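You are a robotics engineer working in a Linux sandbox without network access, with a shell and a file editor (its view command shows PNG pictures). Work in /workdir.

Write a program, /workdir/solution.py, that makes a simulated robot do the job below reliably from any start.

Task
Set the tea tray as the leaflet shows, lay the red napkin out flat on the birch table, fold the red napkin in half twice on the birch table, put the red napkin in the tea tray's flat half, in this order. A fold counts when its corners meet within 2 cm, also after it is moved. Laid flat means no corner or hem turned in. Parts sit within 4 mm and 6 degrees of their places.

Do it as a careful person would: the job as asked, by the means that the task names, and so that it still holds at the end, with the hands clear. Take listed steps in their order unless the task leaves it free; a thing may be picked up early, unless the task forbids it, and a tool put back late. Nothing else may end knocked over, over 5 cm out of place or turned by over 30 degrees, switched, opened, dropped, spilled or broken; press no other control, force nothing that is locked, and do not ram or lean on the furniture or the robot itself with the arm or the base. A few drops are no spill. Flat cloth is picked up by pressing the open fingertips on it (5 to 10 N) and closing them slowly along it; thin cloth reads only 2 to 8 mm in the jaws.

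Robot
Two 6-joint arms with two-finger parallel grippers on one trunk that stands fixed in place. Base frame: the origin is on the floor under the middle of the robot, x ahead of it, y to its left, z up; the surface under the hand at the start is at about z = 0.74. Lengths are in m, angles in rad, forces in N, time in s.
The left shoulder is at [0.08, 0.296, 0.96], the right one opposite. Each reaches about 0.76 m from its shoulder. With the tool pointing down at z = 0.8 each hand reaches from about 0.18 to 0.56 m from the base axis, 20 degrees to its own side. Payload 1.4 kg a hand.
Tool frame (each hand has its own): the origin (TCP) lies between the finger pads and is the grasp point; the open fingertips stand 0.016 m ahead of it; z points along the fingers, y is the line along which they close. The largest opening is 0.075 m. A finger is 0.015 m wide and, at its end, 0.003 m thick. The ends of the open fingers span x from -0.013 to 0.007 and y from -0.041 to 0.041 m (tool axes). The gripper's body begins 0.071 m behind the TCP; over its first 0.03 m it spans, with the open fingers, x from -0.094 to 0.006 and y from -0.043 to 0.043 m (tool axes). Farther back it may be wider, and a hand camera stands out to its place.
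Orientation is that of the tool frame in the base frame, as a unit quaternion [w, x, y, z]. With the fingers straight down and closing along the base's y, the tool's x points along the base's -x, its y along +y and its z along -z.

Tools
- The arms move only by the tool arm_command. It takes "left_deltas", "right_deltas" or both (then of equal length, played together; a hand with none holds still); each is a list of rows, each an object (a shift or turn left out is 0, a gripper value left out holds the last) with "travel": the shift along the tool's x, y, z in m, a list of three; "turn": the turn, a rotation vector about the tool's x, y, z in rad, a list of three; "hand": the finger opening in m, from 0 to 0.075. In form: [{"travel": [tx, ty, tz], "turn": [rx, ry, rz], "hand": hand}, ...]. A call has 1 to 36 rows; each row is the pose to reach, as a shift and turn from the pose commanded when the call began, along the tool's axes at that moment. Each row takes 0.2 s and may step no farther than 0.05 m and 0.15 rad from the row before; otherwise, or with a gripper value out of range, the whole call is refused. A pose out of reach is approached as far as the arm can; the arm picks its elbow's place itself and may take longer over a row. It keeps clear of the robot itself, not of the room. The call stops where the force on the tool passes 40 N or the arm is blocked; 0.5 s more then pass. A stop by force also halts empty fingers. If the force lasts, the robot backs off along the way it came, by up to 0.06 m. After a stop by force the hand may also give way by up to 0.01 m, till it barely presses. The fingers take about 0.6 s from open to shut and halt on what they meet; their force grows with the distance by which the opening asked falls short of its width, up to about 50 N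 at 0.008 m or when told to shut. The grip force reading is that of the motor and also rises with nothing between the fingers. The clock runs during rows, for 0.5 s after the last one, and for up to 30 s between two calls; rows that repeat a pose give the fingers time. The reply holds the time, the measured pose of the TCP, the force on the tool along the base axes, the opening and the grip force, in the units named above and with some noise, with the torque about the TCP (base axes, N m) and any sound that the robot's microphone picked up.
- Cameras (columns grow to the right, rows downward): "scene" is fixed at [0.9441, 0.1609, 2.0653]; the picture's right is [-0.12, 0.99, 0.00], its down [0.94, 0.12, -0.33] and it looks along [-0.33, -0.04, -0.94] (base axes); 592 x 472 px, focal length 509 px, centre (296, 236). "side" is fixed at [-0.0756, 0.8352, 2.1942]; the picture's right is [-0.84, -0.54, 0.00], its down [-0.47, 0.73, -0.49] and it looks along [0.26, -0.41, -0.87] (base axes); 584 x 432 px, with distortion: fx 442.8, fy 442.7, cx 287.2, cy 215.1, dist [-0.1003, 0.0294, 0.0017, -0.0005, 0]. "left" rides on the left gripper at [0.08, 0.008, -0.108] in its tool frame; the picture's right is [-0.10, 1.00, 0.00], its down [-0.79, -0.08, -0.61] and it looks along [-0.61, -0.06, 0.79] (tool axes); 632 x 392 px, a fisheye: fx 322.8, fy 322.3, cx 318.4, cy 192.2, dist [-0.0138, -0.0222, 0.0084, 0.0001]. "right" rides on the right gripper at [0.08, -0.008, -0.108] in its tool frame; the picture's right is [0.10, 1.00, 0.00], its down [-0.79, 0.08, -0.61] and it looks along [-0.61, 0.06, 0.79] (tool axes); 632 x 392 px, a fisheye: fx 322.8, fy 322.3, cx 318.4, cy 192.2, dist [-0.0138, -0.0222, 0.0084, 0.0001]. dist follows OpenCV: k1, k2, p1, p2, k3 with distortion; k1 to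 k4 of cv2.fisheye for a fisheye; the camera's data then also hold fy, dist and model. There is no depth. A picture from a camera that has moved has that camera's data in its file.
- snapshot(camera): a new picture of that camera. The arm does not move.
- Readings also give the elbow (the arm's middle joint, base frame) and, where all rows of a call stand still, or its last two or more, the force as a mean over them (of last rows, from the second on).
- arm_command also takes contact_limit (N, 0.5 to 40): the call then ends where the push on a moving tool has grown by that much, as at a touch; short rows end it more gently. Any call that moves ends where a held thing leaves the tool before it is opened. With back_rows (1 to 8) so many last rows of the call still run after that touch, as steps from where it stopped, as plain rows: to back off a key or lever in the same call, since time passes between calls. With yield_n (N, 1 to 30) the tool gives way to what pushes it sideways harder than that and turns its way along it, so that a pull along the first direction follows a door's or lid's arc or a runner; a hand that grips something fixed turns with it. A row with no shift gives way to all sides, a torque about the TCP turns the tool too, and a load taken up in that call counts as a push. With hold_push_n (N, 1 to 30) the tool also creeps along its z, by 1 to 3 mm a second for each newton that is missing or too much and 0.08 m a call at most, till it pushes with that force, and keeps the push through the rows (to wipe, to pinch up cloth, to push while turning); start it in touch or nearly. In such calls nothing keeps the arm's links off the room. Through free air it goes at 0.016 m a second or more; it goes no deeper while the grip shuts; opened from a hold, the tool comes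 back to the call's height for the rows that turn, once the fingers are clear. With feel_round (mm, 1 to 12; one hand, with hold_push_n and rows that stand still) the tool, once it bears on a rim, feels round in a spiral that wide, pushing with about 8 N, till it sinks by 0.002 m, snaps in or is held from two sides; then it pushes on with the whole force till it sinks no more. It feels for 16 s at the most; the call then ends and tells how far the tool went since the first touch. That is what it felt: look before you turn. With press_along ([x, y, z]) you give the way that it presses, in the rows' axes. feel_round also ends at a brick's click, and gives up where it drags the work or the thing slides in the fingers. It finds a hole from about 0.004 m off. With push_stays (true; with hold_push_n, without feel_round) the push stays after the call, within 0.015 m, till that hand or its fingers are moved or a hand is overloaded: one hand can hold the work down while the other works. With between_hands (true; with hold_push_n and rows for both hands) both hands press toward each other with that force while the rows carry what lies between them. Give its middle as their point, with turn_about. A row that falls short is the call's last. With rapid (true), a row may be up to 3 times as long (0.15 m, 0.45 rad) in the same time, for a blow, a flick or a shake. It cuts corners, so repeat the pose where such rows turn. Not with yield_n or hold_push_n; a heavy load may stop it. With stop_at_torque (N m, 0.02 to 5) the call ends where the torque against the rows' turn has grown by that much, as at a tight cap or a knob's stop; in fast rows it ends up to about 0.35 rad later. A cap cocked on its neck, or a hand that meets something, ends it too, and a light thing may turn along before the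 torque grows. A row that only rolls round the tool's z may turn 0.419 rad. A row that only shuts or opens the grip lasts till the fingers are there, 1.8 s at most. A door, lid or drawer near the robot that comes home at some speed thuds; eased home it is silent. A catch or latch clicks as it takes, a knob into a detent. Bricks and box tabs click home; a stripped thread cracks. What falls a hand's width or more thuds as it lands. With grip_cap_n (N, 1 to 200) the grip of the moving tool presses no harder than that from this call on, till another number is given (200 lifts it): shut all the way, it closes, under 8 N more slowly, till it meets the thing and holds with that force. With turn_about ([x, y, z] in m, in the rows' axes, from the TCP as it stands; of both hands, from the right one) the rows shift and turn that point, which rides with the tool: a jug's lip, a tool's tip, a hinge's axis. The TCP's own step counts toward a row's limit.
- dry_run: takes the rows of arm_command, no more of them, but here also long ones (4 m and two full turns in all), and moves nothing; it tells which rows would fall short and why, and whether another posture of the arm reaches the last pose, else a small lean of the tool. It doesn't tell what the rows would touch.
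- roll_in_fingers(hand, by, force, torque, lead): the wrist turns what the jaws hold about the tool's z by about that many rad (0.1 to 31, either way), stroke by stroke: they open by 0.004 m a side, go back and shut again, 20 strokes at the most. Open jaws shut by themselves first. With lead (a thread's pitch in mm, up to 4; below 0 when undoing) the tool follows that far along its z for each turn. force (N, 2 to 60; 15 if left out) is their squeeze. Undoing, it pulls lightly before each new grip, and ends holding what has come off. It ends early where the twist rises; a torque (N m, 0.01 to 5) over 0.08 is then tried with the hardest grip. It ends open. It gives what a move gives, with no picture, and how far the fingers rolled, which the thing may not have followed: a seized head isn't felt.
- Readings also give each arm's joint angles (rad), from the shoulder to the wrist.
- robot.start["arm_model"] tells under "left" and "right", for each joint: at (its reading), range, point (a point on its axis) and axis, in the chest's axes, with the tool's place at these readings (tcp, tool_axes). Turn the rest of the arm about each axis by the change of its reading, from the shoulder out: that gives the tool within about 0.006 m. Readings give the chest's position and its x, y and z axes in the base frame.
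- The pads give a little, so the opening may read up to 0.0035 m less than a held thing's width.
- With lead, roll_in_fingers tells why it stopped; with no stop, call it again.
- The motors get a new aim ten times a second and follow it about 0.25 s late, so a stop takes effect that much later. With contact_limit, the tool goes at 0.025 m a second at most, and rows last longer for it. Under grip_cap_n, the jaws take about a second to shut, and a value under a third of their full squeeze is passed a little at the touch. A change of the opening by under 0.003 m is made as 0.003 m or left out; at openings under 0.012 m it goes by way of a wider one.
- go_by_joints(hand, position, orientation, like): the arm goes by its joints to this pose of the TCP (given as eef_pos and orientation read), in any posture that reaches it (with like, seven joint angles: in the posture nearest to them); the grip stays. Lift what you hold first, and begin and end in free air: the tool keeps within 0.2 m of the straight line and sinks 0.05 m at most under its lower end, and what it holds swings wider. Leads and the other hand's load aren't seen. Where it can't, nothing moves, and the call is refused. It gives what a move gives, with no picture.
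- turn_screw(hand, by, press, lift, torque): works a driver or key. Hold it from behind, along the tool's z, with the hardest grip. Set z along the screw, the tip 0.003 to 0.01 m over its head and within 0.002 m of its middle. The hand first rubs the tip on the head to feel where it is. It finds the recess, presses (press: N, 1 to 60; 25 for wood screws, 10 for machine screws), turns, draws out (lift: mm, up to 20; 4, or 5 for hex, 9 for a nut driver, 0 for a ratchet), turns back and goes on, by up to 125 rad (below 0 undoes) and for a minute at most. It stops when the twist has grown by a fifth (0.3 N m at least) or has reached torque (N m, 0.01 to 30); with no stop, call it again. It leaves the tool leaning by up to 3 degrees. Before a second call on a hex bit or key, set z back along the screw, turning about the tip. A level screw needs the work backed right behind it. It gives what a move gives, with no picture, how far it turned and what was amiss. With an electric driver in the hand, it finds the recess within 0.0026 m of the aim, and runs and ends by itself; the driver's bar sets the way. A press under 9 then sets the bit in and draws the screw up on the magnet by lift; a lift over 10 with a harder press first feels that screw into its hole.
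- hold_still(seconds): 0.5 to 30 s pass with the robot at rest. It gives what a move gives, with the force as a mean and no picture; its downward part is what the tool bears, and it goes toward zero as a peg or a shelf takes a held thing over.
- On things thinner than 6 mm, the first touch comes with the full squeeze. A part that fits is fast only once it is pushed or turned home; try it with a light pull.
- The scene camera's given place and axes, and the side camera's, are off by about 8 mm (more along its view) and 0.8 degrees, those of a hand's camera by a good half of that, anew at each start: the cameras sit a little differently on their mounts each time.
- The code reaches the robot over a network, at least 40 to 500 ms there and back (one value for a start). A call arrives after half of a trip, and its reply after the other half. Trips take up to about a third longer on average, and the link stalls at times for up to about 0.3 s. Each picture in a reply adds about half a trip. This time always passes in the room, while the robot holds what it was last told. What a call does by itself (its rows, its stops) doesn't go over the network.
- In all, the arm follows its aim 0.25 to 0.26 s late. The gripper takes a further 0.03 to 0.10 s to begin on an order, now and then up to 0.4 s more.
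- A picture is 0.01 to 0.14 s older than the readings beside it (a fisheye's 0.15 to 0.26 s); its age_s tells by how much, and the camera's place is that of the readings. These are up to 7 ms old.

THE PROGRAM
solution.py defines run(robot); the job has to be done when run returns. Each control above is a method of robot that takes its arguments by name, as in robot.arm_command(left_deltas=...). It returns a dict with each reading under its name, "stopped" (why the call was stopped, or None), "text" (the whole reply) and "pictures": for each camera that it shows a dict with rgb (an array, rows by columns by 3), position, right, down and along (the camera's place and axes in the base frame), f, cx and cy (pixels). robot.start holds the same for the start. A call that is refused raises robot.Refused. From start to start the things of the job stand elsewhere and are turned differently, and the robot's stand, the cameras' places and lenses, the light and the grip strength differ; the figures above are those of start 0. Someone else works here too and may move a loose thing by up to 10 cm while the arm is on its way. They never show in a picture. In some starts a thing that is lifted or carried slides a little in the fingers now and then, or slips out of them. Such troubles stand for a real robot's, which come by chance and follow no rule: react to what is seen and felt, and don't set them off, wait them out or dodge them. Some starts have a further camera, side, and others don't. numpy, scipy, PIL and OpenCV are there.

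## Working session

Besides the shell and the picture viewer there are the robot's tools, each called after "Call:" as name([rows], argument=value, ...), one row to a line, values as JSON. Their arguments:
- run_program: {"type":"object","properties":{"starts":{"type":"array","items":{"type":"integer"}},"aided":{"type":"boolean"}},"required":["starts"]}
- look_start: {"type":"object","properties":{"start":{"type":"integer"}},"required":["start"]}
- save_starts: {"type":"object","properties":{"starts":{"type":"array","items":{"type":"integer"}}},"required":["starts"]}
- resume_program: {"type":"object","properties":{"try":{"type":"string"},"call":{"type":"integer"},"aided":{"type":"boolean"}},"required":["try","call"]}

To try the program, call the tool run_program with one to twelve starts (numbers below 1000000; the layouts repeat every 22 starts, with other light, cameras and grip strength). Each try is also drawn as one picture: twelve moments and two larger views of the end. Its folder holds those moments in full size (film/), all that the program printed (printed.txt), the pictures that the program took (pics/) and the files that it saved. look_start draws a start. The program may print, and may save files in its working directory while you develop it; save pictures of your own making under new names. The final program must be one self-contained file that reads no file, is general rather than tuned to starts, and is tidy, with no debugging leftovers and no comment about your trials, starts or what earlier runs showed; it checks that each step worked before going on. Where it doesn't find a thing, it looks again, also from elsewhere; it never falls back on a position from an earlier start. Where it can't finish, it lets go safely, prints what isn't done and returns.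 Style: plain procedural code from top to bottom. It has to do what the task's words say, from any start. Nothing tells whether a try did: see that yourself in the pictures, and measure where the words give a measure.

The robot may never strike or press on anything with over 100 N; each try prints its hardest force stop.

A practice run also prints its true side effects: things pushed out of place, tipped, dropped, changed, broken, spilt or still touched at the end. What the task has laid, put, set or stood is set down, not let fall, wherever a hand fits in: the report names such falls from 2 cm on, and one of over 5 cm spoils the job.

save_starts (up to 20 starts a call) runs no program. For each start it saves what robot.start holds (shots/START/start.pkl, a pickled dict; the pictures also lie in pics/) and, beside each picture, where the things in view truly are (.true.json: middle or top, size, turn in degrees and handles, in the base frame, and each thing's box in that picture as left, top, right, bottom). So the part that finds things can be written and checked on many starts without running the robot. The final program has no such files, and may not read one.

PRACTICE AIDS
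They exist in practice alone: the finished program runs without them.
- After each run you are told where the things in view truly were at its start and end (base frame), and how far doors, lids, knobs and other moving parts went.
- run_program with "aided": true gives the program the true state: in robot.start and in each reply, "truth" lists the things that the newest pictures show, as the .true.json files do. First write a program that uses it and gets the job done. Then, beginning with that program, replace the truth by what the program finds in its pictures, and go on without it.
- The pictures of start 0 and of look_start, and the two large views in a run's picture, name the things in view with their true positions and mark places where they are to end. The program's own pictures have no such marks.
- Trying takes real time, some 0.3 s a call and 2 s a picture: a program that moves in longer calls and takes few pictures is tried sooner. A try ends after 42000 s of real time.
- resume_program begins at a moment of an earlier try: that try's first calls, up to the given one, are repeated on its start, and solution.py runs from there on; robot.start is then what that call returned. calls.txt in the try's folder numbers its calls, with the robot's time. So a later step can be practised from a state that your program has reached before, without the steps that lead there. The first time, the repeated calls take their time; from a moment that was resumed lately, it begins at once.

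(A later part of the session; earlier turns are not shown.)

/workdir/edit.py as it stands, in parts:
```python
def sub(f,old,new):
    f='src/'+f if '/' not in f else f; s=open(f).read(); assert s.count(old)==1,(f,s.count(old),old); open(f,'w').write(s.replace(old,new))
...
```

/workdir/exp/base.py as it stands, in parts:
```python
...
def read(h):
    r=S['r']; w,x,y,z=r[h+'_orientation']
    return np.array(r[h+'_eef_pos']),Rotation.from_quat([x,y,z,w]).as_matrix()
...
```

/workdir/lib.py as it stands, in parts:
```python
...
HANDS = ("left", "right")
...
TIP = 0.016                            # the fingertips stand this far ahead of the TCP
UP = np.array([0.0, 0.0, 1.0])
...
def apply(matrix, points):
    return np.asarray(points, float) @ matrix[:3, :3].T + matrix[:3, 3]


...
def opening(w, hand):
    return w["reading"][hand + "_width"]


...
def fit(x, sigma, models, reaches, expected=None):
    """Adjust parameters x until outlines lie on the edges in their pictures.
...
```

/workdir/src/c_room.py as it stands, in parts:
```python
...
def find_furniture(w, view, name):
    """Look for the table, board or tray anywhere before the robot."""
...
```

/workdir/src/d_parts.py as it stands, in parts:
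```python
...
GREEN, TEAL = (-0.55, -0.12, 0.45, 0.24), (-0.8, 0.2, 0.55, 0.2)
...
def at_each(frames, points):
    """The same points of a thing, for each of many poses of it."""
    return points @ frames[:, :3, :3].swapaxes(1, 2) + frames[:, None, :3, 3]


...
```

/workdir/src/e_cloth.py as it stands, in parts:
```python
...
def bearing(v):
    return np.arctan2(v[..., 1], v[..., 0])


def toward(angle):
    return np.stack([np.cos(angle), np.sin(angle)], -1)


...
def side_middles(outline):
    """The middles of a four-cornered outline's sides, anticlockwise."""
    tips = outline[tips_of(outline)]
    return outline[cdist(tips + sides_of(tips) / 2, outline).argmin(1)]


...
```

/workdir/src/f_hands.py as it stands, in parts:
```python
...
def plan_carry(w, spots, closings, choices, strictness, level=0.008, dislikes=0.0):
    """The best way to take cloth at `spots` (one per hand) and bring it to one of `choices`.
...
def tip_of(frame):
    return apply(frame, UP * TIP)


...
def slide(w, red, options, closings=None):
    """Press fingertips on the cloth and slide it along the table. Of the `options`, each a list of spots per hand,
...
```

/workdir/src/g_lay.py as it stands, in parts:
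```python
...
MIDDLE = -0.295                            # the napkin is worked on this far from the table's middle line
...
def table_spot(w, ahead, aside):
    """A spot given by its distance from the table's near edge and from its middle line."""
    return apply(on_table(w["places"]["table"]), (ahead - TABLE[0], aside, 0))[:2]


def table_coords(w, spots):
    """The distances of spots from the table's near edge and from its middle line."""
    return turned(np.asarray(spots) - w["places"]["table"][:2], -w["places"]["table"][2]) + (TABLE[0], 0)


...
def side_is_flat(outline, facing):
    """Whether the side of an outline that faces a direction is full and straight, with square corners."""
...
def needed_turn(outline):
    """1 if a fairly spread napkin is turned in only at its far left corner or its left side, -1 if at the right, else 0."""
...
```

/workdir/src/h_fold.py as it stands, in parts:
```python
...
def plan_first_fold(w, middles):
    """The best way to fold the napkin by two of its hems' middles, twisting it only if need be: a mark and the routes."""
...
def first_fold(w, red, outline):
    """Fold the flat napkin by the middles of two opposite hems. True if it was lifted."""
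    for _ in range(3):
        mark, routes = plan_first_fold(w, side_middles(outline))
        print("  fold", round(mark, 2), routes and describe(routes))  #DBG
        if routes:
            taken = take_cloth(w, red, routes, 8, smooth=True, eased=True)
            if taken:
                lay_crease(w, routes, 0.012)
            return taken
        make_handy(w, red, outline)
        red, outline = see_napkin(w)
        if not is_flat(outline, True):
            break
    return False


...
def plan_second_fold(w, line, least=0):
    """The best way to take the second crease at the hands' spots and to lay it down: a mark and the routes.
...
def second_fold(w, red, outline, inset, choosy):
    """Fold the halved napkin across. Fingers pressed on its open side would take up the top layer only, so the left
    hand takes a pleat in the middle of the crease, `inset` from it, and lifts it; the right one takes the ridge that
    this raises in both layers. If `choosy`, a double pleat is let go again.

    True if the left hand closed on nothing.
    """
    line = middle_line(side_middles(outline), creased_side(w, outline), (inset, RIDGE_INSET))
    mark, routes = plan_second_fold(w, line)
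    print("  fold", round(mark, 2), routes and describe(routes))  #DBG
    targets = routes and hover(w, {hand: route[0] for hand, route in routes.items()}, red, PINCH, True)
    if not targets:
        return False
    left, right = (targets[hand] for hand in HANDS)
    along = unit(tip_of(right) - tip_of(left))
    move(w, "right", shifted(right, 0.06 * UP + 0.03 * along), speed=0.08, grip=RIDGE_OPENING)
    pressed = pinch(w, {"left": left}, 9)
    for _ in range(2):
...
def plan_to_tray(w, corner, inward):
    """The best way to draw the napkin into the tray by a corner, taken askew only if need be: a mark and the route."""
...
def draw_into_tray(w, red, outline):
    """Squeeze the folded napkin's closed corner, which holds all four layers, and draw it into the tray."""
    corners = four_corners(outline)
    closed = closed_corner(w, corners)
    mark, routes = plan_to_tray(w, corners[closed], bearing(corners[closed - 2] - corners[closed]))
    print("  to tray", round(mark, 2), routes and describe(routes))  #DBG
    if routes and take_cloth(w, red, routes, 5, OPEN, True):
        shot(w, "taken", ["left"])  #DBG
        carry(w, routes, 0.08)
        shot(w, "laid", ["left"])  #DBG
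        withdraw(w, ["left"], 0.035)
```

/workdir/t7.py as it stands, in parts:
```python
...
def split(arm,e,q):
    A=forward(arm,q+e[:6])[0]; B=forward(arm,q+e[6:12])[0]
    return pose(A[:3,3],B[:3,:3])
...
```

```bash
cd /workdir && awk 'length>125 && !/#DBG/ {print FILENAME":"FNR": "$0}' src/*.py; grep -n '"hand"' src/*.py; grep -n "def calibrate" -A 30 src/c_room.py | grep -n share; grep -n "def bring" -A 14 src/d_parts.py; echo; grep -n "#" solution.py | grep -v -- "-----" | cut -c1-150 | wc -l; grep -niE "\b(trial|start [0-9]|earlier|debug|test|tuned|run [0-9]|practice|sim)" solution.py
```

```text
src/b_vision.py:244:         view["edges"] = np.array([cv2.distanceTransform(np.uint8(~edges | (np.abs(np.sin(facing - angle)) > 0.28)), cv2.DIST_L2, 3)
src/d_parts.py:112:     groups = np.unique(np.round(np.c_[unit(rays) / (0.15 * coarse ** 2), frames[:, :3, 2] / 0.1]), axis=0, return_inverse=True)[1].ravel()
src/d_parts.py:133:     return drums_of({other: frame for other, frame in w["parts"].items() if other != name}) + insert_drums(w["places"]["tray"])
src/d_parts.py:154:     scores = sum(outline_scores(view, name, frames, drums, coarse) for view in views if view["name"] in HANDS and len(frames))
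src/d_parts.py:194:     return np.select([np.all(np.abs(tray) < TRAY_INSIDE, -1), np.all(np.abs(tray) < TRAY, -1), np.all(np.abs(board) < BOARD, -1)],
src/d_parts.py:201:     cells = apply(on_table(w["places"]["table"]), grid((0.25, 0.002), (0.5, 0.002), (0, 1)) + (-0.2, 0.15, 0)).reshape(251, 501, 3)
src/d_parts.py:231:         return -chroma(np.vstack([colours_round(view, name, frame, radius, z) for view in views for z in part["sleeve"]])).mean()
src/d_parts.py:233:         end, side = (colours_round(view, name, frame, *circle) for circle in ((radius / 2, height(name)), (radius, height(name) / 2)))
src/d_parts.py:235:             mark += len(end) * unit(apply(inverse(frame), view["pose"][:3, 3]) - height(name) * UP)[2] * (0.6 - end.mean() / side.mean())
src/d_parts.py:357:     """Find how the part in a hand sits between its fingers; the farther a pose is from the last, the better it has to fit."""
src/d_parts.py:369:             best_pose(w, name, [view], tip @ frames, (0.002, 0.0007, 0.002, (2 if short else 0.5) * DEG, 3 * DEG), tip @ held)]
src/d_parts.py:517:         plans.append((mark + 0.4 * can_stand(grip) * (taking > 0.15) - 0.2 * abs(lean - 15 * DEG), lean, azimuth, taking, setting))
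src/d_parts.py:535:     body = np.vstack([radius * spokes(12) + UP * z for radius, foot, top in PARTS[name]["drums"] for z in (foot - SLIP, top)])
src/e_cloth.py:20:     shows &= (np.abs(xs - w["places"]["table"][0]) < TABLE[0] + 0.02)[:, None] & (ys > w["places"]["table"][1] - TABLE[1] - 0.02)
src/f_hands.py:24:                         (-0.044, 0, -0.13, 0.045), (0.025, 0, -0.12, 0.015), (0.05, 0, -0.12, 0.015), (0.088, 0, -0.118, 0.025)])
src/f_hands.py:91:     poses[..., :3, :] = Rotation.from_rotvec(turns.reshape(-1, 3)).as_matrix().reshape(turns.shape + (3,)) @ poses[..., :3, :]
src/f_hands.py:145:         left, right = (reaching(w, hand, pose(np.r_[ahead * trail, up]) @ lasts[hand])[1] + 9 * (hand not in spots) for hand in HANDS)
src/f_hands.py:160:             alike = [np.cos(turns[:, None] - turns) > 0.7 for hand in HANDS for turns in (TURNS[taken[hand]], TURNS[laid[hand]])]
src/f_hands.py:379:     done = play(w, {hand: routes[hand][:1] * 7 + path[:29] for hand, path in paths.items()}, hold_push_n=4 if closings else 3)
src/f_hands.py:412:                   key=lambda index: round(min(apply(route[index], UP * TIP)[2] for route in routes.values()), 2) + index * 1e-4)
src/g_lay.py:30:     tray, board, table = (turned(spots - w["places"][name][:2], -w["places"][name][2]) for name in ("tray", "board", "table"))
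src/g_lay.py:77:     ends = {hand: shifted(route[-1], (aim(w, hand) - route[-2])[:3, 3] + (1 - share) * (route[-2] - route[-1])[:3, 3] * (1, 1, 0))
src/g_lay.py:79:     move_hands(w, {hand: [between(aim(w, hand), shifted(end, 0.025 * UP), 0.8), end] for hand, end in ends.items()}, 0.08, rest=2)
src/g_lay.py:159:     paths = [[table_spot(w, far - inset, aside.mean()), table_spot(w, max(0.04, min(far, SIDE - dip if dip else far) - inset), aside.mean()),
src/g_lay.py:234:     """Press shut fingertips on the cloth behind its bluntest corner: one holds it while the other strokes the corner down."""
src/g_lay.py:285:         elif sense and since.count("turn") < (2 if area > 0.92 else done.count("lay") > 1 or sense < 0 and "lay" not in done):
src/h_fold.py:66:         faults.append([0.5 * abs(lean - 40 * DEG) + shares[0] * (1 + 0.35 * (flip < 0)) - share for lean, share, flip in ways])
src/a_base.py:209:                    row["hand"] = float(np.clip(np.broadcast_to(grips[hand], count)[index], 0, OPEN))
8:228-            w["places"][name], share = find_furniture(w, fixed[0], name)
9:229-            print(name, w["places"][name], share)  #DBG
23:243-        shares = [agreement([one])[0] for one in found]
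24:244-        print("calibration", np.round(shares, 2), w["places"], w["errors"])  #DBG
25:245-        if np.mean(shares) > 0.6 and min(shares[-2:]) > 0.5:
619:def bring(w, hand, frame):
620-    """Carry the held part to a pose, with a look every few centimetres at how it sits. True if it is still held."""
621-    name, route = w["held"][hand][0], None
622-    for _ in range(20):
623-        before = w["held"][hand][1]
624-        route = route or low_route(w, hand, frame @ inverse(before))
625-        count = 1 + max(index for index, step in enumerate(route)
626-                        if index == 0 or np.linalg.norm((step - route[0])[:2, 3]) < 0.04)
627-        done = move(w, hand, *route[:count], speed=0.12)
628-        come_to_rest(w)
629-        if count == len(route) or not holds(w, hand):
630-            break
631-        see_held(w, look(w, hand))
632-        route = route[count:] if done and apart(before, w["held"][hand][1])[0] < 0.004 else None
633-    return holds(w, hand)

38
```

```bash
cd /workdir && cp solution.py /tmp/before.py && cat > wrap.py <<'E'
import glob,re,tokenize,io,ast
for f in sorted(glob.glob('src/*.py')):
    s=open(f).read(); L=s.split('\n'); out=[]
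    stack=[]; info={}
    for t in tokenize.generate_tokens(io.StringIO(s).readline):
        if t.string in ')]}' and t.type==tokenize.OP: stack.pop()
        info.setdefault(t.start[0],[]).append((t,list(stack)))
        if t.string in '([{' and t.type==tokenize.OP: stack.append(t.end[1])
    for i,l in enumerate(L,1):
        if len(l)<=120 or l.endswith('#DBG'): out.append(l); continue
        T=[x for x in info.get(i,[]) if x[0].string.strip()]; c=[]
        for k,(t,st) in enumerate(T):
            if k==0 or l[t.start[1]-1]!=' ': continue
            p={'for':0,'or':.1,'and':.15,'if':.3,'+':.4,'-':.4,'&':.3,'|':.3,'@':.6,'*':.7}.get(t.string) if l[t.end[1]:t.end[1]+1]==' ' else None
            if T[k-1][0].string==',': p=.2
            if p is None: continue
            if st: col=st[-1]; a,b=l[:t.start[1]-1],' '*col+l[t.start[1]:]
            else:
                m=re.match(r'\s*(return |elif |if |while |[^=]*?[-+&|*]?= )',l)
                if not m or m.end()>=t.start[1] or T[-1][1]: continue
                col=m.end()+1; a=l[:m.end()]+'('+l[m.end():t.start[1]-1]; r=l[t.start[1]:]
                b=' '*col+(r[:-1]+'):' if r.endswith(':') else r+')')
            if len(a)<=120 and len(b)<=120 and len(T[-1][1])<=len(st): c.append((len(st)+p+abs(len(a)-len(b))*.001,a,b))
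        if c and '#' not in l: _,a,b=min(c); out+=[a,b]; print(a+'\n'+b)
        else: out.append(l); print('MANUAL',f,i,l)
    n='\n'.join(out); assert ast.dump(ast.parse(n))==ast.dump(ast.parse(s)),f
    open(f,'w').write(n)
E
python3 wrap.py
```

```text
        view["edges"] = np.array([cv2.distanceTransform(np.uint8(~edges | (np.abs(np.sin(facing - angle)) > 0.28)),
                                                        cv2.DIST_L2, 3)
                      (board[0] - 0.065, board[1] - 0.19, 0.96, -15, -10),
                      (near + 0.15, board[1] - 0.25, 0.92, -60, 15),
    "mint tea tin": {"drums": [(0.0244, 0.0005, 0.06)], "grip": (0.0244, 0.028),
                     "tint": GREEN, "sleeve": (0.009, 0.0415)},
    "cup lid": {"drums": [(0.0212, 0.0015, 0.007), (0.029, 0.007, 0.0115), (0.009, 0.019, 0.03)],
                "grip": (0.009, 0.015),
    groups = np.unique(np.round(np.c_[unit(rays) / (0.15 * coarse ** 2), frames[:, :3, 2] / 0.1]),
                       axis=0, return_inverse=True)[1].ravel()
    return (drums_of({other: frame for other, frame in w["parts"].items() if other != name})
            + insert_drums(w["places"]["tray"]))
    share = np.concatenate([tint_share(w, views, name, some)
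                            for some in np.array_split(frames, len(frames) // 20000 + 1)])
    scores = sum(outline_scores(view, name, frames, drums, coarse)
                 for view in views if view["name"] in HANDS and len(frames))
        scores *= 1 - np.minimum(np.linalg.norm(at_each(frames, ends) - apply(expected, ends), axis=2).max(1) * 25,
                                 0.12)
    return np.select([np.all(np.abs(tray) < TRAY_INSIDE, -1),
                      np.all(np.abs(tray) < TRAY, -1), np.all(np.abs(board) < BOARD, -1)],
    cells = apply(on_table(w["places"]["table"]),
                  grid((0.25, 0.002), (0.5, 0.002), (0, 1)) + (-0.2, 0.15, 0)).reshape(251, 501, 3)
        rest = np.max(levels[tuple(spots[..., None] + np.round(under.T[:2, None] / 0.002).astype(int))] - under[:, 2],
                      1)
        frames = unblocked(w, name,
                           near_poses(pose(turn=turn) @ inverse(middle), cells[tuple(spots)] + np.outer(rest, UP)))
    return np.vstack([near_poses(nudged(frame @ middle, np.r_[0, 0, 0, tilt]) @ inverse(middle),
                                 grid(*[(0.004, 0.002)] * 3))
MANUAL src/d_parts.py 228     """How much the pictures speak for a pose of a part whose ends are alike in shape: by its sleeve or its dark opening."""
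        return -chroma(np.vstack([colours_round(view, name, frame, radius, z)
                                  for view in views for z in part["sleeve"]])).mean()
        end, side = (colours_round(view, name, frame, *circle)
                     for circle in ((radius / 2, height(name)), (radius, height(name) / 2)))
            mark += (len(end) * unit(apply(inverse(frame), view["pose"][:3, 3]) - height(name) * UP)[2]
                     * (0.6 - end.mean() / side.mean()))
            outlines = ([part_outline(name, frames[name], camera[:3, 3]) for name in w["set"]]
                        if "tray" in names else marks)
    x, found = max((fit_room(w, view, start, list(marks)) for start in starts),
                   key=lambda result: agreement(result[1])[1])
MANUAL src/d_parts.py 357     """Find how the part in a hand sits between its fingers; the farther a pose is from the last, the better it has to fit."""
            best_pose(w, name, [view], tip @ frames,
                      (0.002, 0.0007, 0.002, (2 if short else 0.5) * DEG, 3 * DEG), tip @ held)]
        plans.append((mark + 0.4 * can_stand(grip) * (taking > 0.15) - 0.2 * abs(lean - 15 * DEG),
                      lean, azimuth, taking, setting))
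    body = np.vstack([radius * spokes(12) + UP * z for radius, foot, top in PARTS[name]["drums"]
                      for z in (foot - SLIP, top)])
    shows &= ((np.abs(xs - w["places"]["table"][0]) < TABLE[0] + 0.02)[:, None]
              & (ys > w["places"]["table"][1] - TABLE[1] - 0.02))
MANUAL src/e_cloth.py 80     """Pairs of likely corners with a whole hem between them, anticlockwise, as (mark, first, second); the best first."""
    return outline_of(np.c_[outline, 0 * outline[:, 0] + TABLE_Z + 0.002],
                      along, np.cross(along, UP), (0, 0.7, 0.3))[::3]
                        (-0.044, 0, -0.13, 0.045), (0.025, 0, -0.12, 0.015),
                        (0.05, 0, -0.12, 0.015), (0.088, 0, -0.118, 0.025)])
MANUAL src/f_hands.py 28     """Balls that hold an arm from its elbow on, its wrist's motor last, for many tool poses: their middles and radii."""
    poses[..., :3, :] = (Rotation.from_rotvec(turns.reshape(-1, 3)).as_matrix().reshape(turns.shape + (3,))
                         @ poses[..., :3, :])
        left, right = (reaching(w, hand, pose(np.r_[ahead * trail, up]) @ lasts[hand])[1] + 9 * (hand not in spots)
                       for hand in HANDS)
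            alike = [np.cos(turns[:, None] - turns) > 0.7 for hand in HANDS
                     for turns in (TURNS[taken[hand]], TURNS[laid[hand]])]
MANUAL src/f_hands.py 189     """Take hands to their poses by the high route: together, or one by one where they might meet. True if they are there."""
MANUAL src/f_hands.py 296     the table, so that no second pleat springs up beside them. Returns each hand's pressing pose and its opening before."""
    widths = [{hand: share * width for hand, (_, width) in pressed.items()}
              for share in np.r_[np.linspace(1, 0, 8)[1:], 0]]
    done = play(w, {hand: routes[hand][:1] * 7 + path[:29] for hand, path in paths.items()},
                hold_push_n=4 if closings else 3)
                  key=lambda index: round(min(apply(route[index], UP * TIP)[2] for route in routes.values()), 2)
                  + index * 1e-4)
    tray, board, table = (turned(spots - w["places"][name][:2], -w["places"][name][2])
                          for name in ("tray", "board", "table"))
    ends = {hand: shifted(route[-1],
                          (aim(w, hand) - route[-2])[:3, 3] + (1 - share) * (route[-2] - route[-1])[:3, 3] * (1, 1, 0))
    move_hands(w, {hand: [between(aim(w, hand), shifted(end, 0.025 * UP), 0.8), end] for hand, end in ends.items()},
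               0.08, rest=2)
    return corners_of(min((least_squares(misfit, start, max_nfev=30) for start in starts),
                          key=lambda found: found.cost).x)
            and np.abs(beyond(corners, points)).max() < 0.016
            and np.abs(unit(sides[[1, 3]]) @ unit(sides[0])).max() < 0.2)
                        + [table_spot(w, ahead, MIDDLE + side + sign * stretch)
                           for ahead in [0.03] + back * [depth + 0.04]]
    paths = [[table_spot(w, far - inset, aside.mean()),
              table_spot(w, max(0.04, min(far, SIDE - dip if dip else far) - inset), aside.mean()),
        slide(w, red, [{hand: centres
                        + side * share * radius * toward(np.pi / 2 + lead + np.array([-0.5, 0, 0.5]) * turn)
MANUAL src/g_lay.py 207     """1 if a fairly spread napkin is turned in only at its far left corner or its left side, -1 if at the right, else 0."""
MANUAL src/g_lay.py 218     """Lift the napkin by its top layer at a spot, so that its folds fall open, and draw it down again. True if it was."""
    _, routes = max((plan_carry(w, {hand: spot}, {hand: 0}, [(worth, {hand: end}, {hand: 0},
                                                              0, toward(trail), 0 * UP, steps)
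                                                             for worth, end, trail in choices],
                                (0, 0, 0.3, 0.05), 0.015)
MANUAL src/g_lay.py 234     """Press shut fingertips on the cloth behind its bluntest corner: one holds it while the other strokes the corner down."""
        overhangs, far_side_flat = (table_coords(w, outline)[:, 0].min() < 0.004, area > 0.55
                                    and side_is_flat(outline, 0))
        elif sense and since.count("turn") < (2 if area > 0.92 else done.count("lay") > 1
                                              or sense < 0 and "lay" not in done):
        ways = [(lean * DEG, share, flip) for lean in (20, 25, 30, 35, 40, 44, 48)
                for share in shares for flip in (1, -1)]
        faults.append([0.5 * abs(lean - 40 * DEG) + shares[0] * (1 + 0.35 * (flip < 0)) - share
                       for lean, share, flip in ways])
MANUAL src/h_fold.py 117     """The best way to fold the napkin by two of its hems' middles, twisting it only if need be: a mark and the routes."""
            corners[index] = (corners[2]
                              + unit(side) * max(np.linalg.norm(side), SIDE / (1 + (np.linalg.norm(side) < 0.2))))
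MANUAL src/h_fold.py 214     """Shut the right hand on the ridge. If its top stands crosswise and keeps the fingers apart, so that the inner layer
        routes["left"] = [shifted(own, spare * unit(tip_of(own) - tip_of(other)))
                          for own, other in zip(*routes.values())]
INTO_TRAY = [(0, 0, 0.035), (0.3, 0.08, 0.07), (1, 0.27, 0.07),
             (1, 0.2, 0.07), (1, 0.1, 0.05), (1, 0.03, 0.02), (1, 0, 0)]
```

```bash
cd /workdir && cat src/g_lay.py | sed -n 150,330p; sed -n 293,300p src/f_hands.py; grep -n "index \* 1e-4" -B4 -A3 src/f_hands.py; sed -n 17,21p src/d_parts.py
```

```text
        stretch = np.clip(0.12 - (sides[0] - sides[1]) / 2, 0.005, 0.03)
        options.append({hand: [ends.mean(0) + side * along + depth * turned(along, -np.pi / 2)]
                        + [table_spot(w, ahead, MIDDLE + side + sign * stretch)
                           for ahead in [0.03] + back * [depth + 0.04]]
                        for hand, side, sign in zip(HANDS, sides, (1, -1))})
    return slide(w, red, options)


def draw_up(w, red, outline, dip):
    """Take the napkin near its far side, let `dip` of its length down over the table's edge, and draw it up again."""
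    ahead, aside = table_coords(w, outline).T
    far = ahead[np.abs(aside - aside.mean()) < 0.045]
    far, corners = far[far > far.mean()].min(), four_corners(outline)
    askew = wrapped(bearing(sides_of(corners)[np.argmax((corners + sides_of(corners) / 2)[:, 0])]), np.pi / 2)
    askew *= area_of(outline) > 0.7 * SIDE ** 2
    paths = [[table_spot(w, far - inset, aside.mean()),
              table_spot(w, max(0.04, min(far, SIDE - dip if dip else far) - inset), aside.mean()),
              table_spot(w, min(SIDE + 0.03, far + 0.115) - inset, MIDDLE + 0.02)] for inset in (0.055, 0.08, 0.105)]
    slide(w, red, [{"right": path} for path in paths], [np.pi / 2 + askew, np.pi / 2, np.pi / 2])


def lay_by_best_hem(w, red, outline, inset):
    """Lay the napkin by the likeliest hem on its near or its right side. False if none could be taken.

    The fingers take the hems on either side of it, clear of the corners, whose tips would stay bent.
    """
    hems = [hem for hem in likely_hems(outline) if (outline[hem[2]] - outline[hem[1]]) @ toward(-60 * DEG) > 0]
    best = (-np.inf, None)
    for mark, first, second in hems[:3] + [(0, *cdist(near_side(w, outline), outline).argmin(1))]:
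        stretches = outline[(np.array([[first], [second]]) + np.outer((-1, 1), np.arange(12, 39))) % len(outline)]
        closings = bearing(stretches[:, -1] - stretches[:, 0])
        worth, routes = plan_lay(w, stretches.mean(1) + inset * toward(closings + (-np.pi / 2, np.pi / 2)), closings)
        print("  hem", round(mark, 2), np.round(table_coords(w, outline[[first, second]]), 2).tolist(), round(worth, 2), routes and describe(routes))  #DBG
        if worth > -1.2:
            best = max(best, (worth + 4 * min(mark, 0.55), routes), key=lambda plan: plan[0])
    return bool(best[1]) and lay_by_hem(w, red, best[1])


def shift_napkin(w, red, outline, middle, turn):
    """Slide the napkin till its middle is at a spot, and turn it, with a hand on each side."""
    corners = four_corners(outline)
    centre, way = corners.mean(0), middle - corners.mean(0)
    side = np.argmax(sides_of(corners)[:, 1])
    along = sides_of(corners)[side] / 2 - 0.04 * unit(sides_of(corners)[side])
    lead = np.clip(cross(unit(along), way) / 0.15, -0.3, 0.3) * sides_of(corners)[(side + 1) % 4]
    slide(w, red, [{hand: [centre + spot, middle + turned(spot, turn)]
                    for hand, spot in zip(HANDS, (lead + share * along, lead - share * along))} for share in (1, 0.7)])


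def turn_napkin(w, red, outline, sense):
    """Give the spread napkin a quarter turn, anticlockwise if `sense` is 1, in two slides with a hand on each side."""
    turn = sense * np.pi / 4
    for _ in range(2):
        centres = np.linspace(outline.mean(0), table_spot(w, 0.185, MIDDLE - 0.01), 3)
        radius = cdist(centres[:1], outline).min() - 0.028
        slide(w, red, [{hand: centres
                        + side * share * radius * toward(np.pi / 2 + lead + np.array([-0.5, 0, 0.5]) * turn)
                        for hand, side in zip(HANDS, (1, -1))} for share in (1, 0.75) for lead in (0, 20 * DEG)])
        red, outline = see_napkin(w)
        shot(w, "turn", w["fixed"][:1])  #DBG
        askew = w["places"]["table"][2] - bearing(sides_of(full_square(outline))[0])
        turn = sense * min(sense * askew % (np.pi / 2), 60 * DEG)


def needed_turn(outline):
    """1 if a fairly spread napkin is turned in only at its far left corner or its left side, -1 if at the right, else 0."""
    corners, area = four_corners(outline), area_of(outline) / SIDE ** 2
    (ahead, aside), missing = (corners - corners.mean(0)).T, cdist(corners, outline).min(1)
    blunt = np.argmax(missing * (ahead > 0))
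    if missing[blunt] > 0.0135 and area > 0.92:
        return np.sign(aside[blunt])
    right, far, left = (int(side_is_flat(outline, facing * np.pi / 2)) for facing in (-1, 0, 1))
    return (right - left) * (area > 0.7 and not far)


def shake_out(w, red, spot):
    """Lift the napkin by its top layer at a spot, so that its folds fall open, and draw it down again. True if it was."""
    trails = w["places"]["table"][2] + np.array([-45, 45]) * DEG
    choices = [(0, table_spot(w, 0.09, MIDDLE - 0.15 * np.sin(trail)), trail) for trail in trails]
    steps = [(0.1, 0, 0.05), (0.5, 0.12, 0.2), (1, 0.24, 0.3), (1, 0.12, 0.15), (1, 0, 0)]
    _, routes = max((plan_carry(w, {hand: spot}, {hand: 0}, [(worth, {hand: end}, {hand: 0},
                                                              0, toward(trail), 0 * UP, steps)
                                                             for worth, end, trail in choices],
                                (0, 0, 0.3, 0.05), 0.015)
                     for hand in HANDS), key=lambda plan: plan[0])
    print("  shake", round(_, 2), routes and describe(routes))  #DBG
    if not routes or not take_cloth(w, red, routes, 6):
        return False
    carry(w, routes, 0.15)
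    withdraw(w, list(routes), 0.03)
    return True


def stroke_corner(w, red, outline):
    """Press shut fingertips on the cloth behind its bluntest corner: one holds it while the other strokes the corner down."""
    corners = full_square(outline)
    blunt = cdist(corners, outline).min(1).argmax()
    inward = bearing(corners[blunt - 2] - corners[blunt])
    spots = corners[blunt] + np.outer((0.05, 0.01), toward(inward))
    mark, routes = max((plan_slide(w, {hand: spots}, [inward] * 2) for hand in HANDS), key=lambda plan: plan[0])
    print("  stroke", round(mark, 2), describe(routes), np.round(cdist(corners, outline).min(1) * 1000), table_coords(w, corners[blunt]))  #DBG
    hand, = routes
    targets = mark > -0.3 and hover(w, {hand: routes[hand][0]}, red, STROKE, True)
    if targets:
        press(w, targets, 4)
        tip, tilt, widths = tip_of(aim(w, hand)), pose(turn=rot(tipped(inward, -3.5 * DEG))), np.linspace(0, 0.056, 11)
        shot(w, "stroke", [hand])  #DBG
        poses = near_poses(shifted(aim(w, hand), -tip), np.outer(-0.008 - 0.55 * widths, np.r_[toward(inward), 0]))
        play(w, {hand: pose(tip) @ tilt @ poses}, {hand: STROKE + widths})
        shot(w, "stroke", [hand])  #DBG
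        withdraw(w, [hand])
        shot(w, "stroke", [hand])  #DBG


def after_last(done, action):
    return done[len(done) - done[::-1].index(action):] if action in done else done


def lay_flat(w):
    """Lay the napkin out till it is flat. Returns its map and its outline."""
    done = []
    for _ in range(36):
        red, outline = see_napkin(w)
        area = area_of(outline) / SIDE ** 2
        since = after_last(done, "lay")
        overhangs, far_side_flat = (table_coords(w, outline)[:, 0].min() < 0.004, area > 0.55
                                    and side_is_flat(outline, 0))
        sense, doubled = needed_turn(outline), area < 0.84 and not overhangs
        shot(w, "flat", w["fixed"][:1]); checkpoint(w, "flat%d" % _); corners = four_corners(outline)  #DBG
        print("FLAT", done[-1:], round(area, 3), np.round(np.linalg.norm(sides_of(corners), axis=1) * 1000), np.round(cdist(corners, outline).min(1) * 1000), round(np.abs(beyond(corners, outline)).max() * 1000), "far flat", far_side_flat)  #DBG
        if not overhangs and is_flat(outline, done.count("dip") > 1 and since.count("stroke") > 1):
            return red, outline
        if w["reading"]["t"] > w.setdefault("deadline", w["reading"]["t"] + PATIENCE):
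            break
        if not overhangs and is_flat(outline, True) and since.count("stroke") < 2:
            stroke_corner(w, red, outline)
            done.append("stroke")
        elif done[-1:] == ["push"] or far_side_flat and (done[-1:] == ["lay"] or doubled and since.count("dip") < 3):
            draw_up(w, red, outline, 0.12 + 0.025 * ("dip" in since) + 0.035 * doubled)
            done.append("dip")
        elif overhangs and done[-1:] != ["spread"] and done[-3:] != ["draw"] * 3:
            draw_up(w, red, outline, 0)
            done.append("draw")
        elif area < 0.42 and "spread" not in since[-2:]:
            spread(w, red, outline)
            done.append("spread")
        elif sense and since.count("turn") < (2 if area > 0.92 else done.count("lay") > 1
                                              or sense < 0 and "lay" not in done):
            turn_napkin(w, red, outline, sense)
            done.append("turn")
        elif far_side_flat and not doubled and since.count("push") < 2 + since.count("turn"):
            push_over_edge(w, red, outline, 0.085, False)
            done.append("push")
        elif area > 0.6 and after_last(done, "turn").count("lay") + after_last(done, "turn").count("miss") > 2:
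            turn_napkin(w, red, outline, 1)
            done.append("turn")
        elif done[-1:] in (["comb"], ["draw"], ["dip"]):
            laid = lay_by_best_hem(w, red, outline, 0.015 + 0.006 * ("miss" in since))
            done.append("lay" if laid else "miss")
        else:
            if not push_over_edge(w, red, outline, 0.12, True):
                spread(w, red, outline)
            done.append("comb")
    raise RuntimeError("the napkin could not be laid flat")
            aims[hand] = pose(tip + rise - off * (0.7, 0.7, 0), levelling) @ shifted(aims[hand], -tip)
        print("  press", {hand[0]: (np.round((tip_of(hand_pose(w, hand)) - tip_of(targets[hand])) * 1000, 1), w["reading"][hand + "_ft_force"][2], round(float(np.arcsin(hand_pose(w, hand)[2, 1]) / DEG), 1)) for hand in targets})  #DBG
    return touching


def pinch(w, targets, force, eased=False):
    """Press open fingertips on the cloth and close them slowly along it. If `eased`, they shut only once they are off
    the table, so that no second pleat springs up beside them. Returns each hand's pressing pose and its opening before."""
415-    If it slips from one hand, the other still lays it down.
416-    """
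417-    top = 1 + max(range(len(routes["left" if "left" in routes else "right"])),
418-                  key=lambda index: round(min(apply(route[index], UP * TIP)[2] for route in routes.values()), 2)
419:                  + index * 1e-4)
420-    done = move_hands(w, {hand: route[1:top] for hand, route in routes.items()}, speed, rest=2)
421-    routes = {hand: route[top:] for hand, route in routes.items()}
422-    if lag and holding(w, routes):
    "tea infuser": {"drums": [(0.0235, 0.0015, 0.042), (0.029, 0.042, 0.054)], "bore": 0.022, "grip": (0.029, 0.035),
                    "tint": WHITE, "on": "tea cup", "sinks": 0.043},
    "cup lid": {"drums": [(0.0212, 0.0015, 0.007), (0.029, 0.007, 0.0115), (0.009, 0.019, 0.03)],
                "grip": (0.009, 0.015),
                "tint": TEAL, "on": "tea infuser", "sinks": 0.007},
```

```bash
cd /workdir && python3 - <<'E'
from edit import *
sub('g_lay.py','''        overhangs, far_side_flat = (table_coords(w, outline)[:, 0].min() < 0.004, area > 0.55
                                    and side_is_flat(outline, 0))
        sense, doubled = needed_turn(outline), area < 0.84 and not overhangs
''','''        overhangs = table_coords(w, outline)[:, 0].min() < 0.004
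        far_side_flat = area > 0.55 and side_is_flat(outline, 0)
        sense, doubled = needed_turn(outline), area < 0.84 and not overhangs
        turns_allowed = 2 if area > 0.92 else done.count("lay") > 1 or sense < 0 and "lay" not in done
''')
sub('g_lay.py','''        elif sense and since.count("turn") < (2 if area > 0.92 else done.count("lay") > 1
                                              or sense < 0 and "lay" not in done):
''','''        elif sense and since.count("turn") < turns_allowed:
''')
sub('g_lay.py','''    _, routes = max((plan_carry(w, {hand: spot}, {hand: 0}, [(worth, {hand: end}, {hand: 0},
                                                              0, toward(trail), 0 * UP, steps)
                                                             for worth, end, trail in choices],
                                (0, 0, 0.3, 0.05), 0.015)
                     for hand in HANDS), key=lambda plan: plan[0])
''','''    choices = {hand: [(0, {hand: end}, {hand: 0}, 0, toward(trail), 0 * UP, steps) for end, trail in zip(ends, trails)]
               for hand in HANDS}
    plans = [plan_carry(w, {hand: spot}, {hand: 0}, choices[hand], (0, 0, 0.3, 0.05), 0.015) for hand in HANDS]
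    _, routes = max(plans, key=lambda plan: plan[0])
''')
sub('g_lay.py','''    choices = [(0, table_spot(w, 0.09, MIDDLE - 0.15 * np.sin(trail)), trail) for trail in trails]
''','''    ends = [table_spot(w, 0.09, MIDDLE - 0.15 * np.sin(trail)) for trail in trails]
''')
sub('g_lay.py','''        slide(w, red, [{hand: centres
                        + side * share * radius * toward(np.pi / 2 + lead + np.array([-0.5, 0, 0.5]) * turn)
''','''        angles = np.pi / 2 + np.array([-0.5, 0, 0.5]) * turn
        slide(w, red, [{hand: centres + side * share * radius * toward(angles + lead)
''')
sub('g_lay.py','"""1 if a fairly spread napkin is turned in only at its far left corner or its left side, -1 if at the right, else 0."""','"""1 if a spread napkin is turned in only at its far left corner or its left side, -1 if at the right, else 0."""')
sub('g_lay.py','so that its folds fall open, and draw it down again. True if it was."""','so that its folds fall open, and draw it down. True if it was."""')
sub('g_lay.py','"""Press shut fingertips on the cloth behind its bluntest corner: one holds it while the other strokes the corner down."""','"""Press the fingertips on the cloth behind its bluntest corner: one holds it, the other strokes the corner down."""')
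sub('d_parts.py','"""How much the pictures speak for a pose of a part whose ends are alike in shape: by its sleeve or its dark opening."""','"""How much the pictures speak for a pose of a part whose ends look alike: by its sleeve or its dark opening."""')
sub('d_parts.py','"""Find how the part in a hand sits between its fingers; the farther a pose is from the last, the better it has to fit."""','"""Find how a held part sits between the fingers; the farther a pose is from the last, the better it has to fit."""')
sub('d_parts.py','''                "grip": (0.009, 0.015),
                "tint": TEAL,''','''                "grip": (0.009, 0.015), "tint": TEAL,''')
sub('d_parts.py','''        scores *= 1 - np.minimum(np.linalg.norm(at_each(frames, ends) - apply(expected, ends), axis=2).max(1) * 25,
                                 0.12)
''','''        strayed = np.linalg.norm(at_each(frames, ends) - apply(expected, ends), axis=2).max(1)
        scores *= 1 - np.minimum(strayed * 25, 0.12)
''')
sub('d_parts.py','''        rest = np.max(levels[tuple(spots[..., None] + np.round(under.T[:2, None] / 0.002).astype(int))] - under[:, 2],
                      1)
''','''        beneath = levels[tuple(spots[..., None] + np.round(under.T[:2, None] / 0.002).astype(int))]
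        rest = np.max(beneath - under[:, 2], 1)
''')
sub('d_parts.py','''    name, route = w["held"][hand][0], None
    for _ in range(20):''','''    route = None
    for _ in range(20):''')
sub('e_cloth.py','anticlockwise, as (mark, first, second); the best first."""','anticlockwise, as (mark, first, second), best first."""')
sub('f_hands.py','''its wrist's motor last, for many tool poses: their middles and radii."""''','''its wrist's motor last, for many tool poses: middles and radii."""''')
sub('f_hands.py','together, or one by one where they might meet. True if they are there."""','one by one where they might meet. True if they are there."""')
sub('f_hands.py','by the high route: one by one','by the high route, one by one')
sub('f_hands.py','''springs up beside them. Returns each hand's pressing pose and its opening before."""''','''springs up beside them. Returns each hand's pressing pose and opening."""''')
sub('f_hands.py','''    top = 1 + max(range(len(routes["left" if "left" in routes else "right"])),
                  key=lambda index: round(min(apply(route[index], UP * TIP)[2] for route in routes.values()), 2)
                  + index * 1e-4)
''','''    levels = [round(min(tip_of(frame)[2] for frame in step), 2) for step in zip(*routes.values())]
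    top = len(levels) - int(np.argmax(levels[::-1]))
''')
sub('h_fold.py','''"""The best way to fold the napkin by two of its hems' middles, twisting it only if need be: a mark and the routes."""''','''"""The best way to fold the napkin by two hems' middles, twisting it only if need be: a mark and the routes."""''')
sub('h_fold.py','''keeps the fingers apart, so that the inner layer
    would drop out,''','''keeps the fingers apart, so that the inner
    layer would drop out,''')
sub('h_fold.py','''        mark, routes = plan_first_fold(w, side_middles(outline))
        print("  fold", round(mark, 2)''','''        _, routes = plan_first_fold(w, side_middles(outline))
        print("  fold", round(_, 2)''')
sub('h_fold.py','''    mark, routes = plan_second_fold(w, line)
    print("  fold", round(mark, 2)''','''    _, routes = plan_second_fold(w, line)
    print("  fold", round(_, 2)''')
sub('h_fold.py','''    mark, routes = plan_to_tray(w, corners[closed], bearing(corners[closed - 2] - corners[closed]))
    print("  to tray", round(mark, 2)''','''    _, routes = plan_to_tray(w, corners[closed], bearing(corners[closed - 2] - corners[closed]))
    print("  to tray", round(_, 2)''')
sub('c_room.py','''w["places"][name], share = find_furniture(w, fixed[0], name)
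            print(name, w["places"][name], share)''','''w["places"][name], _ = find_furniture(w, fixed[0], name)
            print(name, w["places"][name], _)''')
E
grep -n "def tip_of" -A3 src/*.py; grep -n "beneath\|strayed" src/*.py | cut -c1-100; ./build.py --lib && ./build.py --final && python3 t189.py; sed -n '/^def carry/,$p' src/f_hands.py; sed -n '/^def calibrate/,$p' src/c_room.py; grep -n "#DBG" src/*.py | grep -v "print(\|shot(\|tell(\|checkpoint(" | cut -c1-170
```

```text
src/f_hands.py:217:def tip_of(frame):
src/f_hands.py-218-    return apply(frame, UP * TIP)
src/f_hands.py-219-
src/f_hands.py-220-
src/d_parts.py:171:        strayed = np.linalg.norm(at_each(frames, ends) - apply(expected, ends), a
src/d_parts.py:172:        scores *= 1 - np.minimum(strayed * 25, 0.12)
src/d_parts.py:218:        beneath = levels[tuple(spots[..., None] + np.round(under.T[:2, None] / 0.
src/d_parts.py:219:        rest = np.max(beneath - under[:, 2], 1)
unused ['run']
twice []
keys once ['hand', 'deadline']
long [] 120 0
['print("Not done: the " + " and the ".join(doubtful) + " no longer seem to sit right in the tray.")', 'print(f"Stopped: {trouble}. Not done: {\', \'.join(STEPS[w[\'steps done\']:])}.")', 'print(f"The hands could not be taken out of the way: {refusal}")']
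def carry(w, routes, speed, lag=0):
    """Follow routes with the cloth, pulling it taut at their highest step. True if it was held all the way.

    If it slips from one hand, the other still lays it down.
    """
    levels = [round(min(tip_of(frame)[2] for frame in step), 2) for step in zip(*routes.values())]
    top = len(levels) - int(np.argmax(levels[::-1]))
    done = move_hands(w, {hand: route[1:top] for hand, route in routes.items()}, speed, rest=2)
    routes = {hand: route[top:] for hand, route in routes.items()}
    if lag and holding(w, routes):
        routes = pull_taut(w, routes, lag)
    shot(w, "hang", list(routes))  #DBG
    for _ in range(3):
        if move_hands(w, routes, 0.8 * speed, rest=2):
            return done and holding(w, routes)
        done, routes = False, {hand: route[-1:] for hand, route in routes.items()}
    return False
def calibrate(w):
    """Find the furniture, and learn from it how the cameras and the arms differ from their readings."""
    park(w)
    for _ in range(3):
        fixed = [take(w, name) for name in w["fixed"]]
        w["places"] = {}
        for name in FURNITURE:
            w["places"][name], _ = find_furniture(w, fixed[0], name)
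            print(name, w["places"][name], _)  #DBG
        views, fingers = {}, []
        for hand, targets in calibration_poses(w).items():
            views[hand] = []
            for target in targets:
                move(w, hand, target, grip=OPEN, rest=2)
                views[hand].append(take(w, hand))
            park(w, [hand])
            fingers.append(finger_view(w, hand, views[hand]))
            first_errors(w, hand, views[hand])
        everything = fixed[:1] + views["left"] + views["right"]
        for view in everything:
            view["pose"] = camera_pose(w, view, w["errors"][view["name"]])
        found = adjust(w, everything, fingers, (12, 9, 7, 5, 4, 3, 2, 2))
        shares = [agreement([one])[0] for one in found]
        print("calibration", np.round(shares, 2), w["places"], w["errors"])  #DBG
        if np.mean(shares) > 0.6 and min(shares[-2:]) > 0.5:
            views[fixed[0]["name"]] = fixed[:1]
            w["table tint"] = {name: table_tint(w, views[name]) for name in views}
            return views["left"][:3] + fixed[:1]
    raise RuntimeError("the table, the drying board and the tray could not be made out")

src/d_parts.py:318:    remember(w)  #DBG
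src/d_parts.py:392:    w["fits"] = fits  #DBG
src/g_lay.py:7:PATIENCE = 900  #DBG
src/z_run.py:123:        traceback.print_exc(file=sys.stdout)  #DBG
```

```bash
cd /workdir && cat src_dev.py | cut -c1-200; sed -n '/^def take(/,/^def /p' src/b_vision.py
```

```text
# ---- dev wrapper
import pickle, sys, os, traceback, time
np.set_printoptions(precision=4,suppress=True,linewidth=170)
class Logged:
    def __init__(s,robot): s.r=robot; s.start=robot.start; s.Refused=robot.Refused; s.log=[('start',{},dict(robot.start))]; s.truth={}; s.states={}; s.note(robot.start); s.t=0
    def note(s,r):
        for t in r.get('truth') or []: s.truth[t['name']]=t
        s.t=r.get('t',getattr(s,'t',0))
    def __getattr__(s,name):
        def call(**kw):
            r=getattr(s.r,name)(**kw); s.log.append((name,kw,r)); s.note(r)
            x=[l[:230] for l in r['text'].split('\n') if not l.startswith(('left_','right_','chest','t:','left joints allow','right joints allow','taken','stops so far','head pan'))]
            if x: print('  !!',len(s.log)-1,r.get('t'),x[0][:32]+' (contact)' if 'changed by as much as was asked' in x[0] else x)
            return r
        return call
def checkpoint(w,tag):
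    pickle.dump({k:v for k,v in w.items() if k!='robot'},open(f'w_{tag}.pkl','wb')); print('CHECKPOINT',tag,'call',len(w['robot'].log)-1,'t',w['robot'].t)
def remember(w):
    if hasattr(w['robot'],'states'): w['robot'].states[len(w['robot'].log)]=pickle.dumps({k:v for k,v in w.items() if k not in('robot','reading')})
def restore(robot,path):
    w=pickle.load(open(path,'rb')); w['robot']=robot; return w
def truth(w,name):
    t=getattr(w['robot'],'truth',{}).get(name)
    return t and ((t['centre'],t['tilt']) if name in PARTS else t)
def tcorners(w):
    T=w['robot'].truth; tb=T['birch table']['top']
    return apply(on_table(w['places']['table'])@inverse(on_table(np.r_[tb[:2],0])),T['red napkin']['own_corners'])
def shot(w,tag,cams=('scene',)):
    remember(w)
    for c in cams: take(w,c)
    t=w['robot'].truth.get('red napkin')
    if not t: print('SHOT',len(w['robot'].log)-len(cams),tag,'t',round(w['robot'].t)); return
    c=np.array(t['own_corners']); I=lambda x: np.round(np.array(x)*1000).astype(int).tolist()
    print('SHOT',len(w['robot'].log)-len(cams),tag,'t',round(w['robot'].t),'open',t['lies_open'],'top',I(t['top_z']-.74),'sides',I(np.linalg.norm(c-np.roll(c,-1,0),axis=1)),'diag',I(np.linalg.norm(c[:
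def describe(routes):
    return {h[0]:[tuple(int(x) for x in np.round([(bearing(r[i][:2,1])-np.pi/2)/DEG,np.arccos(-r[i][2,2])/DEG])) for i in (0,-1)] for h,r in routes.items()}
def resumed(robot,path):
    w=restore(robot,path); w['reading']=robot.hold_still(seconds=.5); settle(w); return w
def run_number(): return int(os.getcwd().split('/')[-1].split('_')[0])
def start_number(): return int(os.getcwd().split('start')[-1].split('_')[0])
def gaps(w):
    if 'red napkin' not in w['robot'].truth: return ''
    c=tcorners(w); return ' '.join(f'{i}{j}:{int(np.linalg.norm(c[i]-c[j])*1000)}' for i in range(4) for j in range(i))
def tell(w,tag,o):
    c=four_corners(o); shot(w,tag,w['fixed'][:1]); print(tag.upper(),gaps(w),np.round(np.linalg.norm(sides_of(c),axis=1)*1000),round(np.abs(beyond(c,o)).max()*1000),round(area_of(o)/SIDE**2,3)); check
_run=run
def run(robot):
    out=sys.stdout; sys.stdout=open('dbg.txt','w',buffering=1); robot=Logged(robot)
    try: _run(robot)
    except Exception: traceback.print_exc(file=sys.stdout); print('CRASH',traceback.format_exc()[-300:],file=out)
    finally:
        part=np.cumsum([len(e[2].get('pictures') or {}) for e in robot.log])//40
        for k in range(part[-1]+1): pickle.dump([e for e,p in zip(robot.log,part) if p==k],open(f'log{k:02d}.pkl','wb'))
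        pickle.dump(robot.states,open('states.pkl','wb')); sys.stdout=out
def take(w, name):
    """A new picture, with its lens and what is needed to work out where it was taken from."""
    picture = w["robot"].snapshot(camera=name)["pictures"][name]
    view = {"name": name, "rgb": picture["rgb"].astype(np.float32), "stated": stated_pose(picture),
            "focal": np.array([picture["f"], picture.get("fy", picture["f"])]),
            "centre": np.array([picture["cx"], picture["cy"]]) - 0.5,
            "dist": picture.get("dist"), "fisheye": picture.get("model") == "fisheye", "blurred": {},
            "joints": {hand: joints_now(w, hand) for hand in HANDS},
            "openings": {hand: opening(w, hand) for hand in HANDS}}
    view["pose"] = camera_pose(w, view, w["errors"][name])
    view["free"] = free_area(w, view)
    return view


def camera_pose(w, view, errors):
```

```bash
cd /workdir && grep -h "^SHOT" runs/149_start517/dbg.txt | awk '$3!="flat"{print $2,$3}' | tr '\n' ';'; echo; head -3 runs/149_start517/calls.txt | cut -c1-200; for s in 517 530; do c=$(grep -h "^SHOT" runs/149_start$s/dbg.txt | awk '$3=="took"{print $2}' | head -1); sed -n "$((c-2)),$((c+12))p" runs/149_start$s/calls.txt | cut -c1-110; done; sed -n '/^def come_to_rest/,/^def /p' src/*.py; sed -n '/^def move_hands/,/^def /p' src/a_base.py;  sed -n '/^def pull_taut/,/^def /p' src/f_hands.py
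```

```text
603 hang;608 laid;676 hang;679 laid;693 fold1;720 ridge;729 took;731 hang;734 laid;747 fold2;783 taken;785 hang;787 laid;793 tray;
1 3.3 s arm_command
2 3.4 s snapshot
3 3.5 s snapshot
727 991.2 s arm_command
728 991.9 s arm_command
729 992.0 s snapshot
730 996.6 s arm_command
731 996.7 s snapshot
732 996.8 s snapshot
733 1001.6 s arm_command
734 1001.7 s snapshot
735 1001.8 s snapshot
736 1003.1 s arm_command
737 1003.9 s arm_command
738 1005.2 s arm_command
739 1006.5 s arm_command
740 1007.7 s arm_command
741 1008.7 s arm_command
641 880.5 s arm_command
642 881.3 s arm_command
643 881.3 s snapshot
644 886.1 s arm_command
645 886.2 s snapshot
646 886.3 s snapshot
647 890.9 s arm_command
648 891.0 s snapshot
649 891.1 s snapshot
650 892.4 s arm_command
651 893.7 s arm_command
652 895.0 s arm_command
653 895.8 s arm_command
654 897.1 s arm_command
655 898.0 s arm_command
def come_to_rest(w):
    """Wait till the soft joints have stopped creeping."""
    for _ in range(5):
        before = [read_pose(w, hand) for hand in HANDS]
        w["reading"] = w["robot"].hold_still(seconds=0.5)
        if max(apart(a, read_pose(w, hand))[0] for a, hand in zip(before, HANDS)) < 0.0003:
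            break


def sink_to(w, hand, target, **options):
def move_hands(w, routes, speed=0.2, grips=None, rest=0, **options):
    """Move one or both hands through their lists of poses."""
    paths = rows_along({hand: [aim(w, hand)] + list(route) for hand, route in routes.items()}, speed)
    return play(w, {hand: path + path[-1:] * rest for hand, path in paths.items()}, grips, **options)


def move(w, hand, *route, speed=0.2, grip=None, rest=0, **options):
def pull_taut(w, routes, lag):
    """Part the hands till the cloth holds them back by `lag`; returns the routes, kept that far apart."""
    settle(w)
    for _ in range(7):
        step = 0.007 * unit(span(w, aim))
        move_hands(w, {hand: [shifted(aim(w, hand), side * step)] for hand, side in zip(HANDS, (1, -1))}, 0.05, rest=3)
        if np.linalg.norm(span(w, aim)) - np.linalg.norm(span(w, hand_pose)) > lag or not holding(w, HANDS):
            break
    planned = np.subtract(*(apply(routes[hand][-1], UP * TIP) for hand in HANDS))
    step = (unit(planned) * np.linalg.norm(span(w, aim)) - planned) / 2
    print("  taut", _, np.round(np.linalg.norm([span(w, aim), span(w, hand_pose), planned], axis=1) * 1000))  #DBG
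    return {hand: [shifted(frame, side * step) for frame in routes[hand]] for hand, side in zip(HANDS, (1, -1))}


def holding(w, hands):
```

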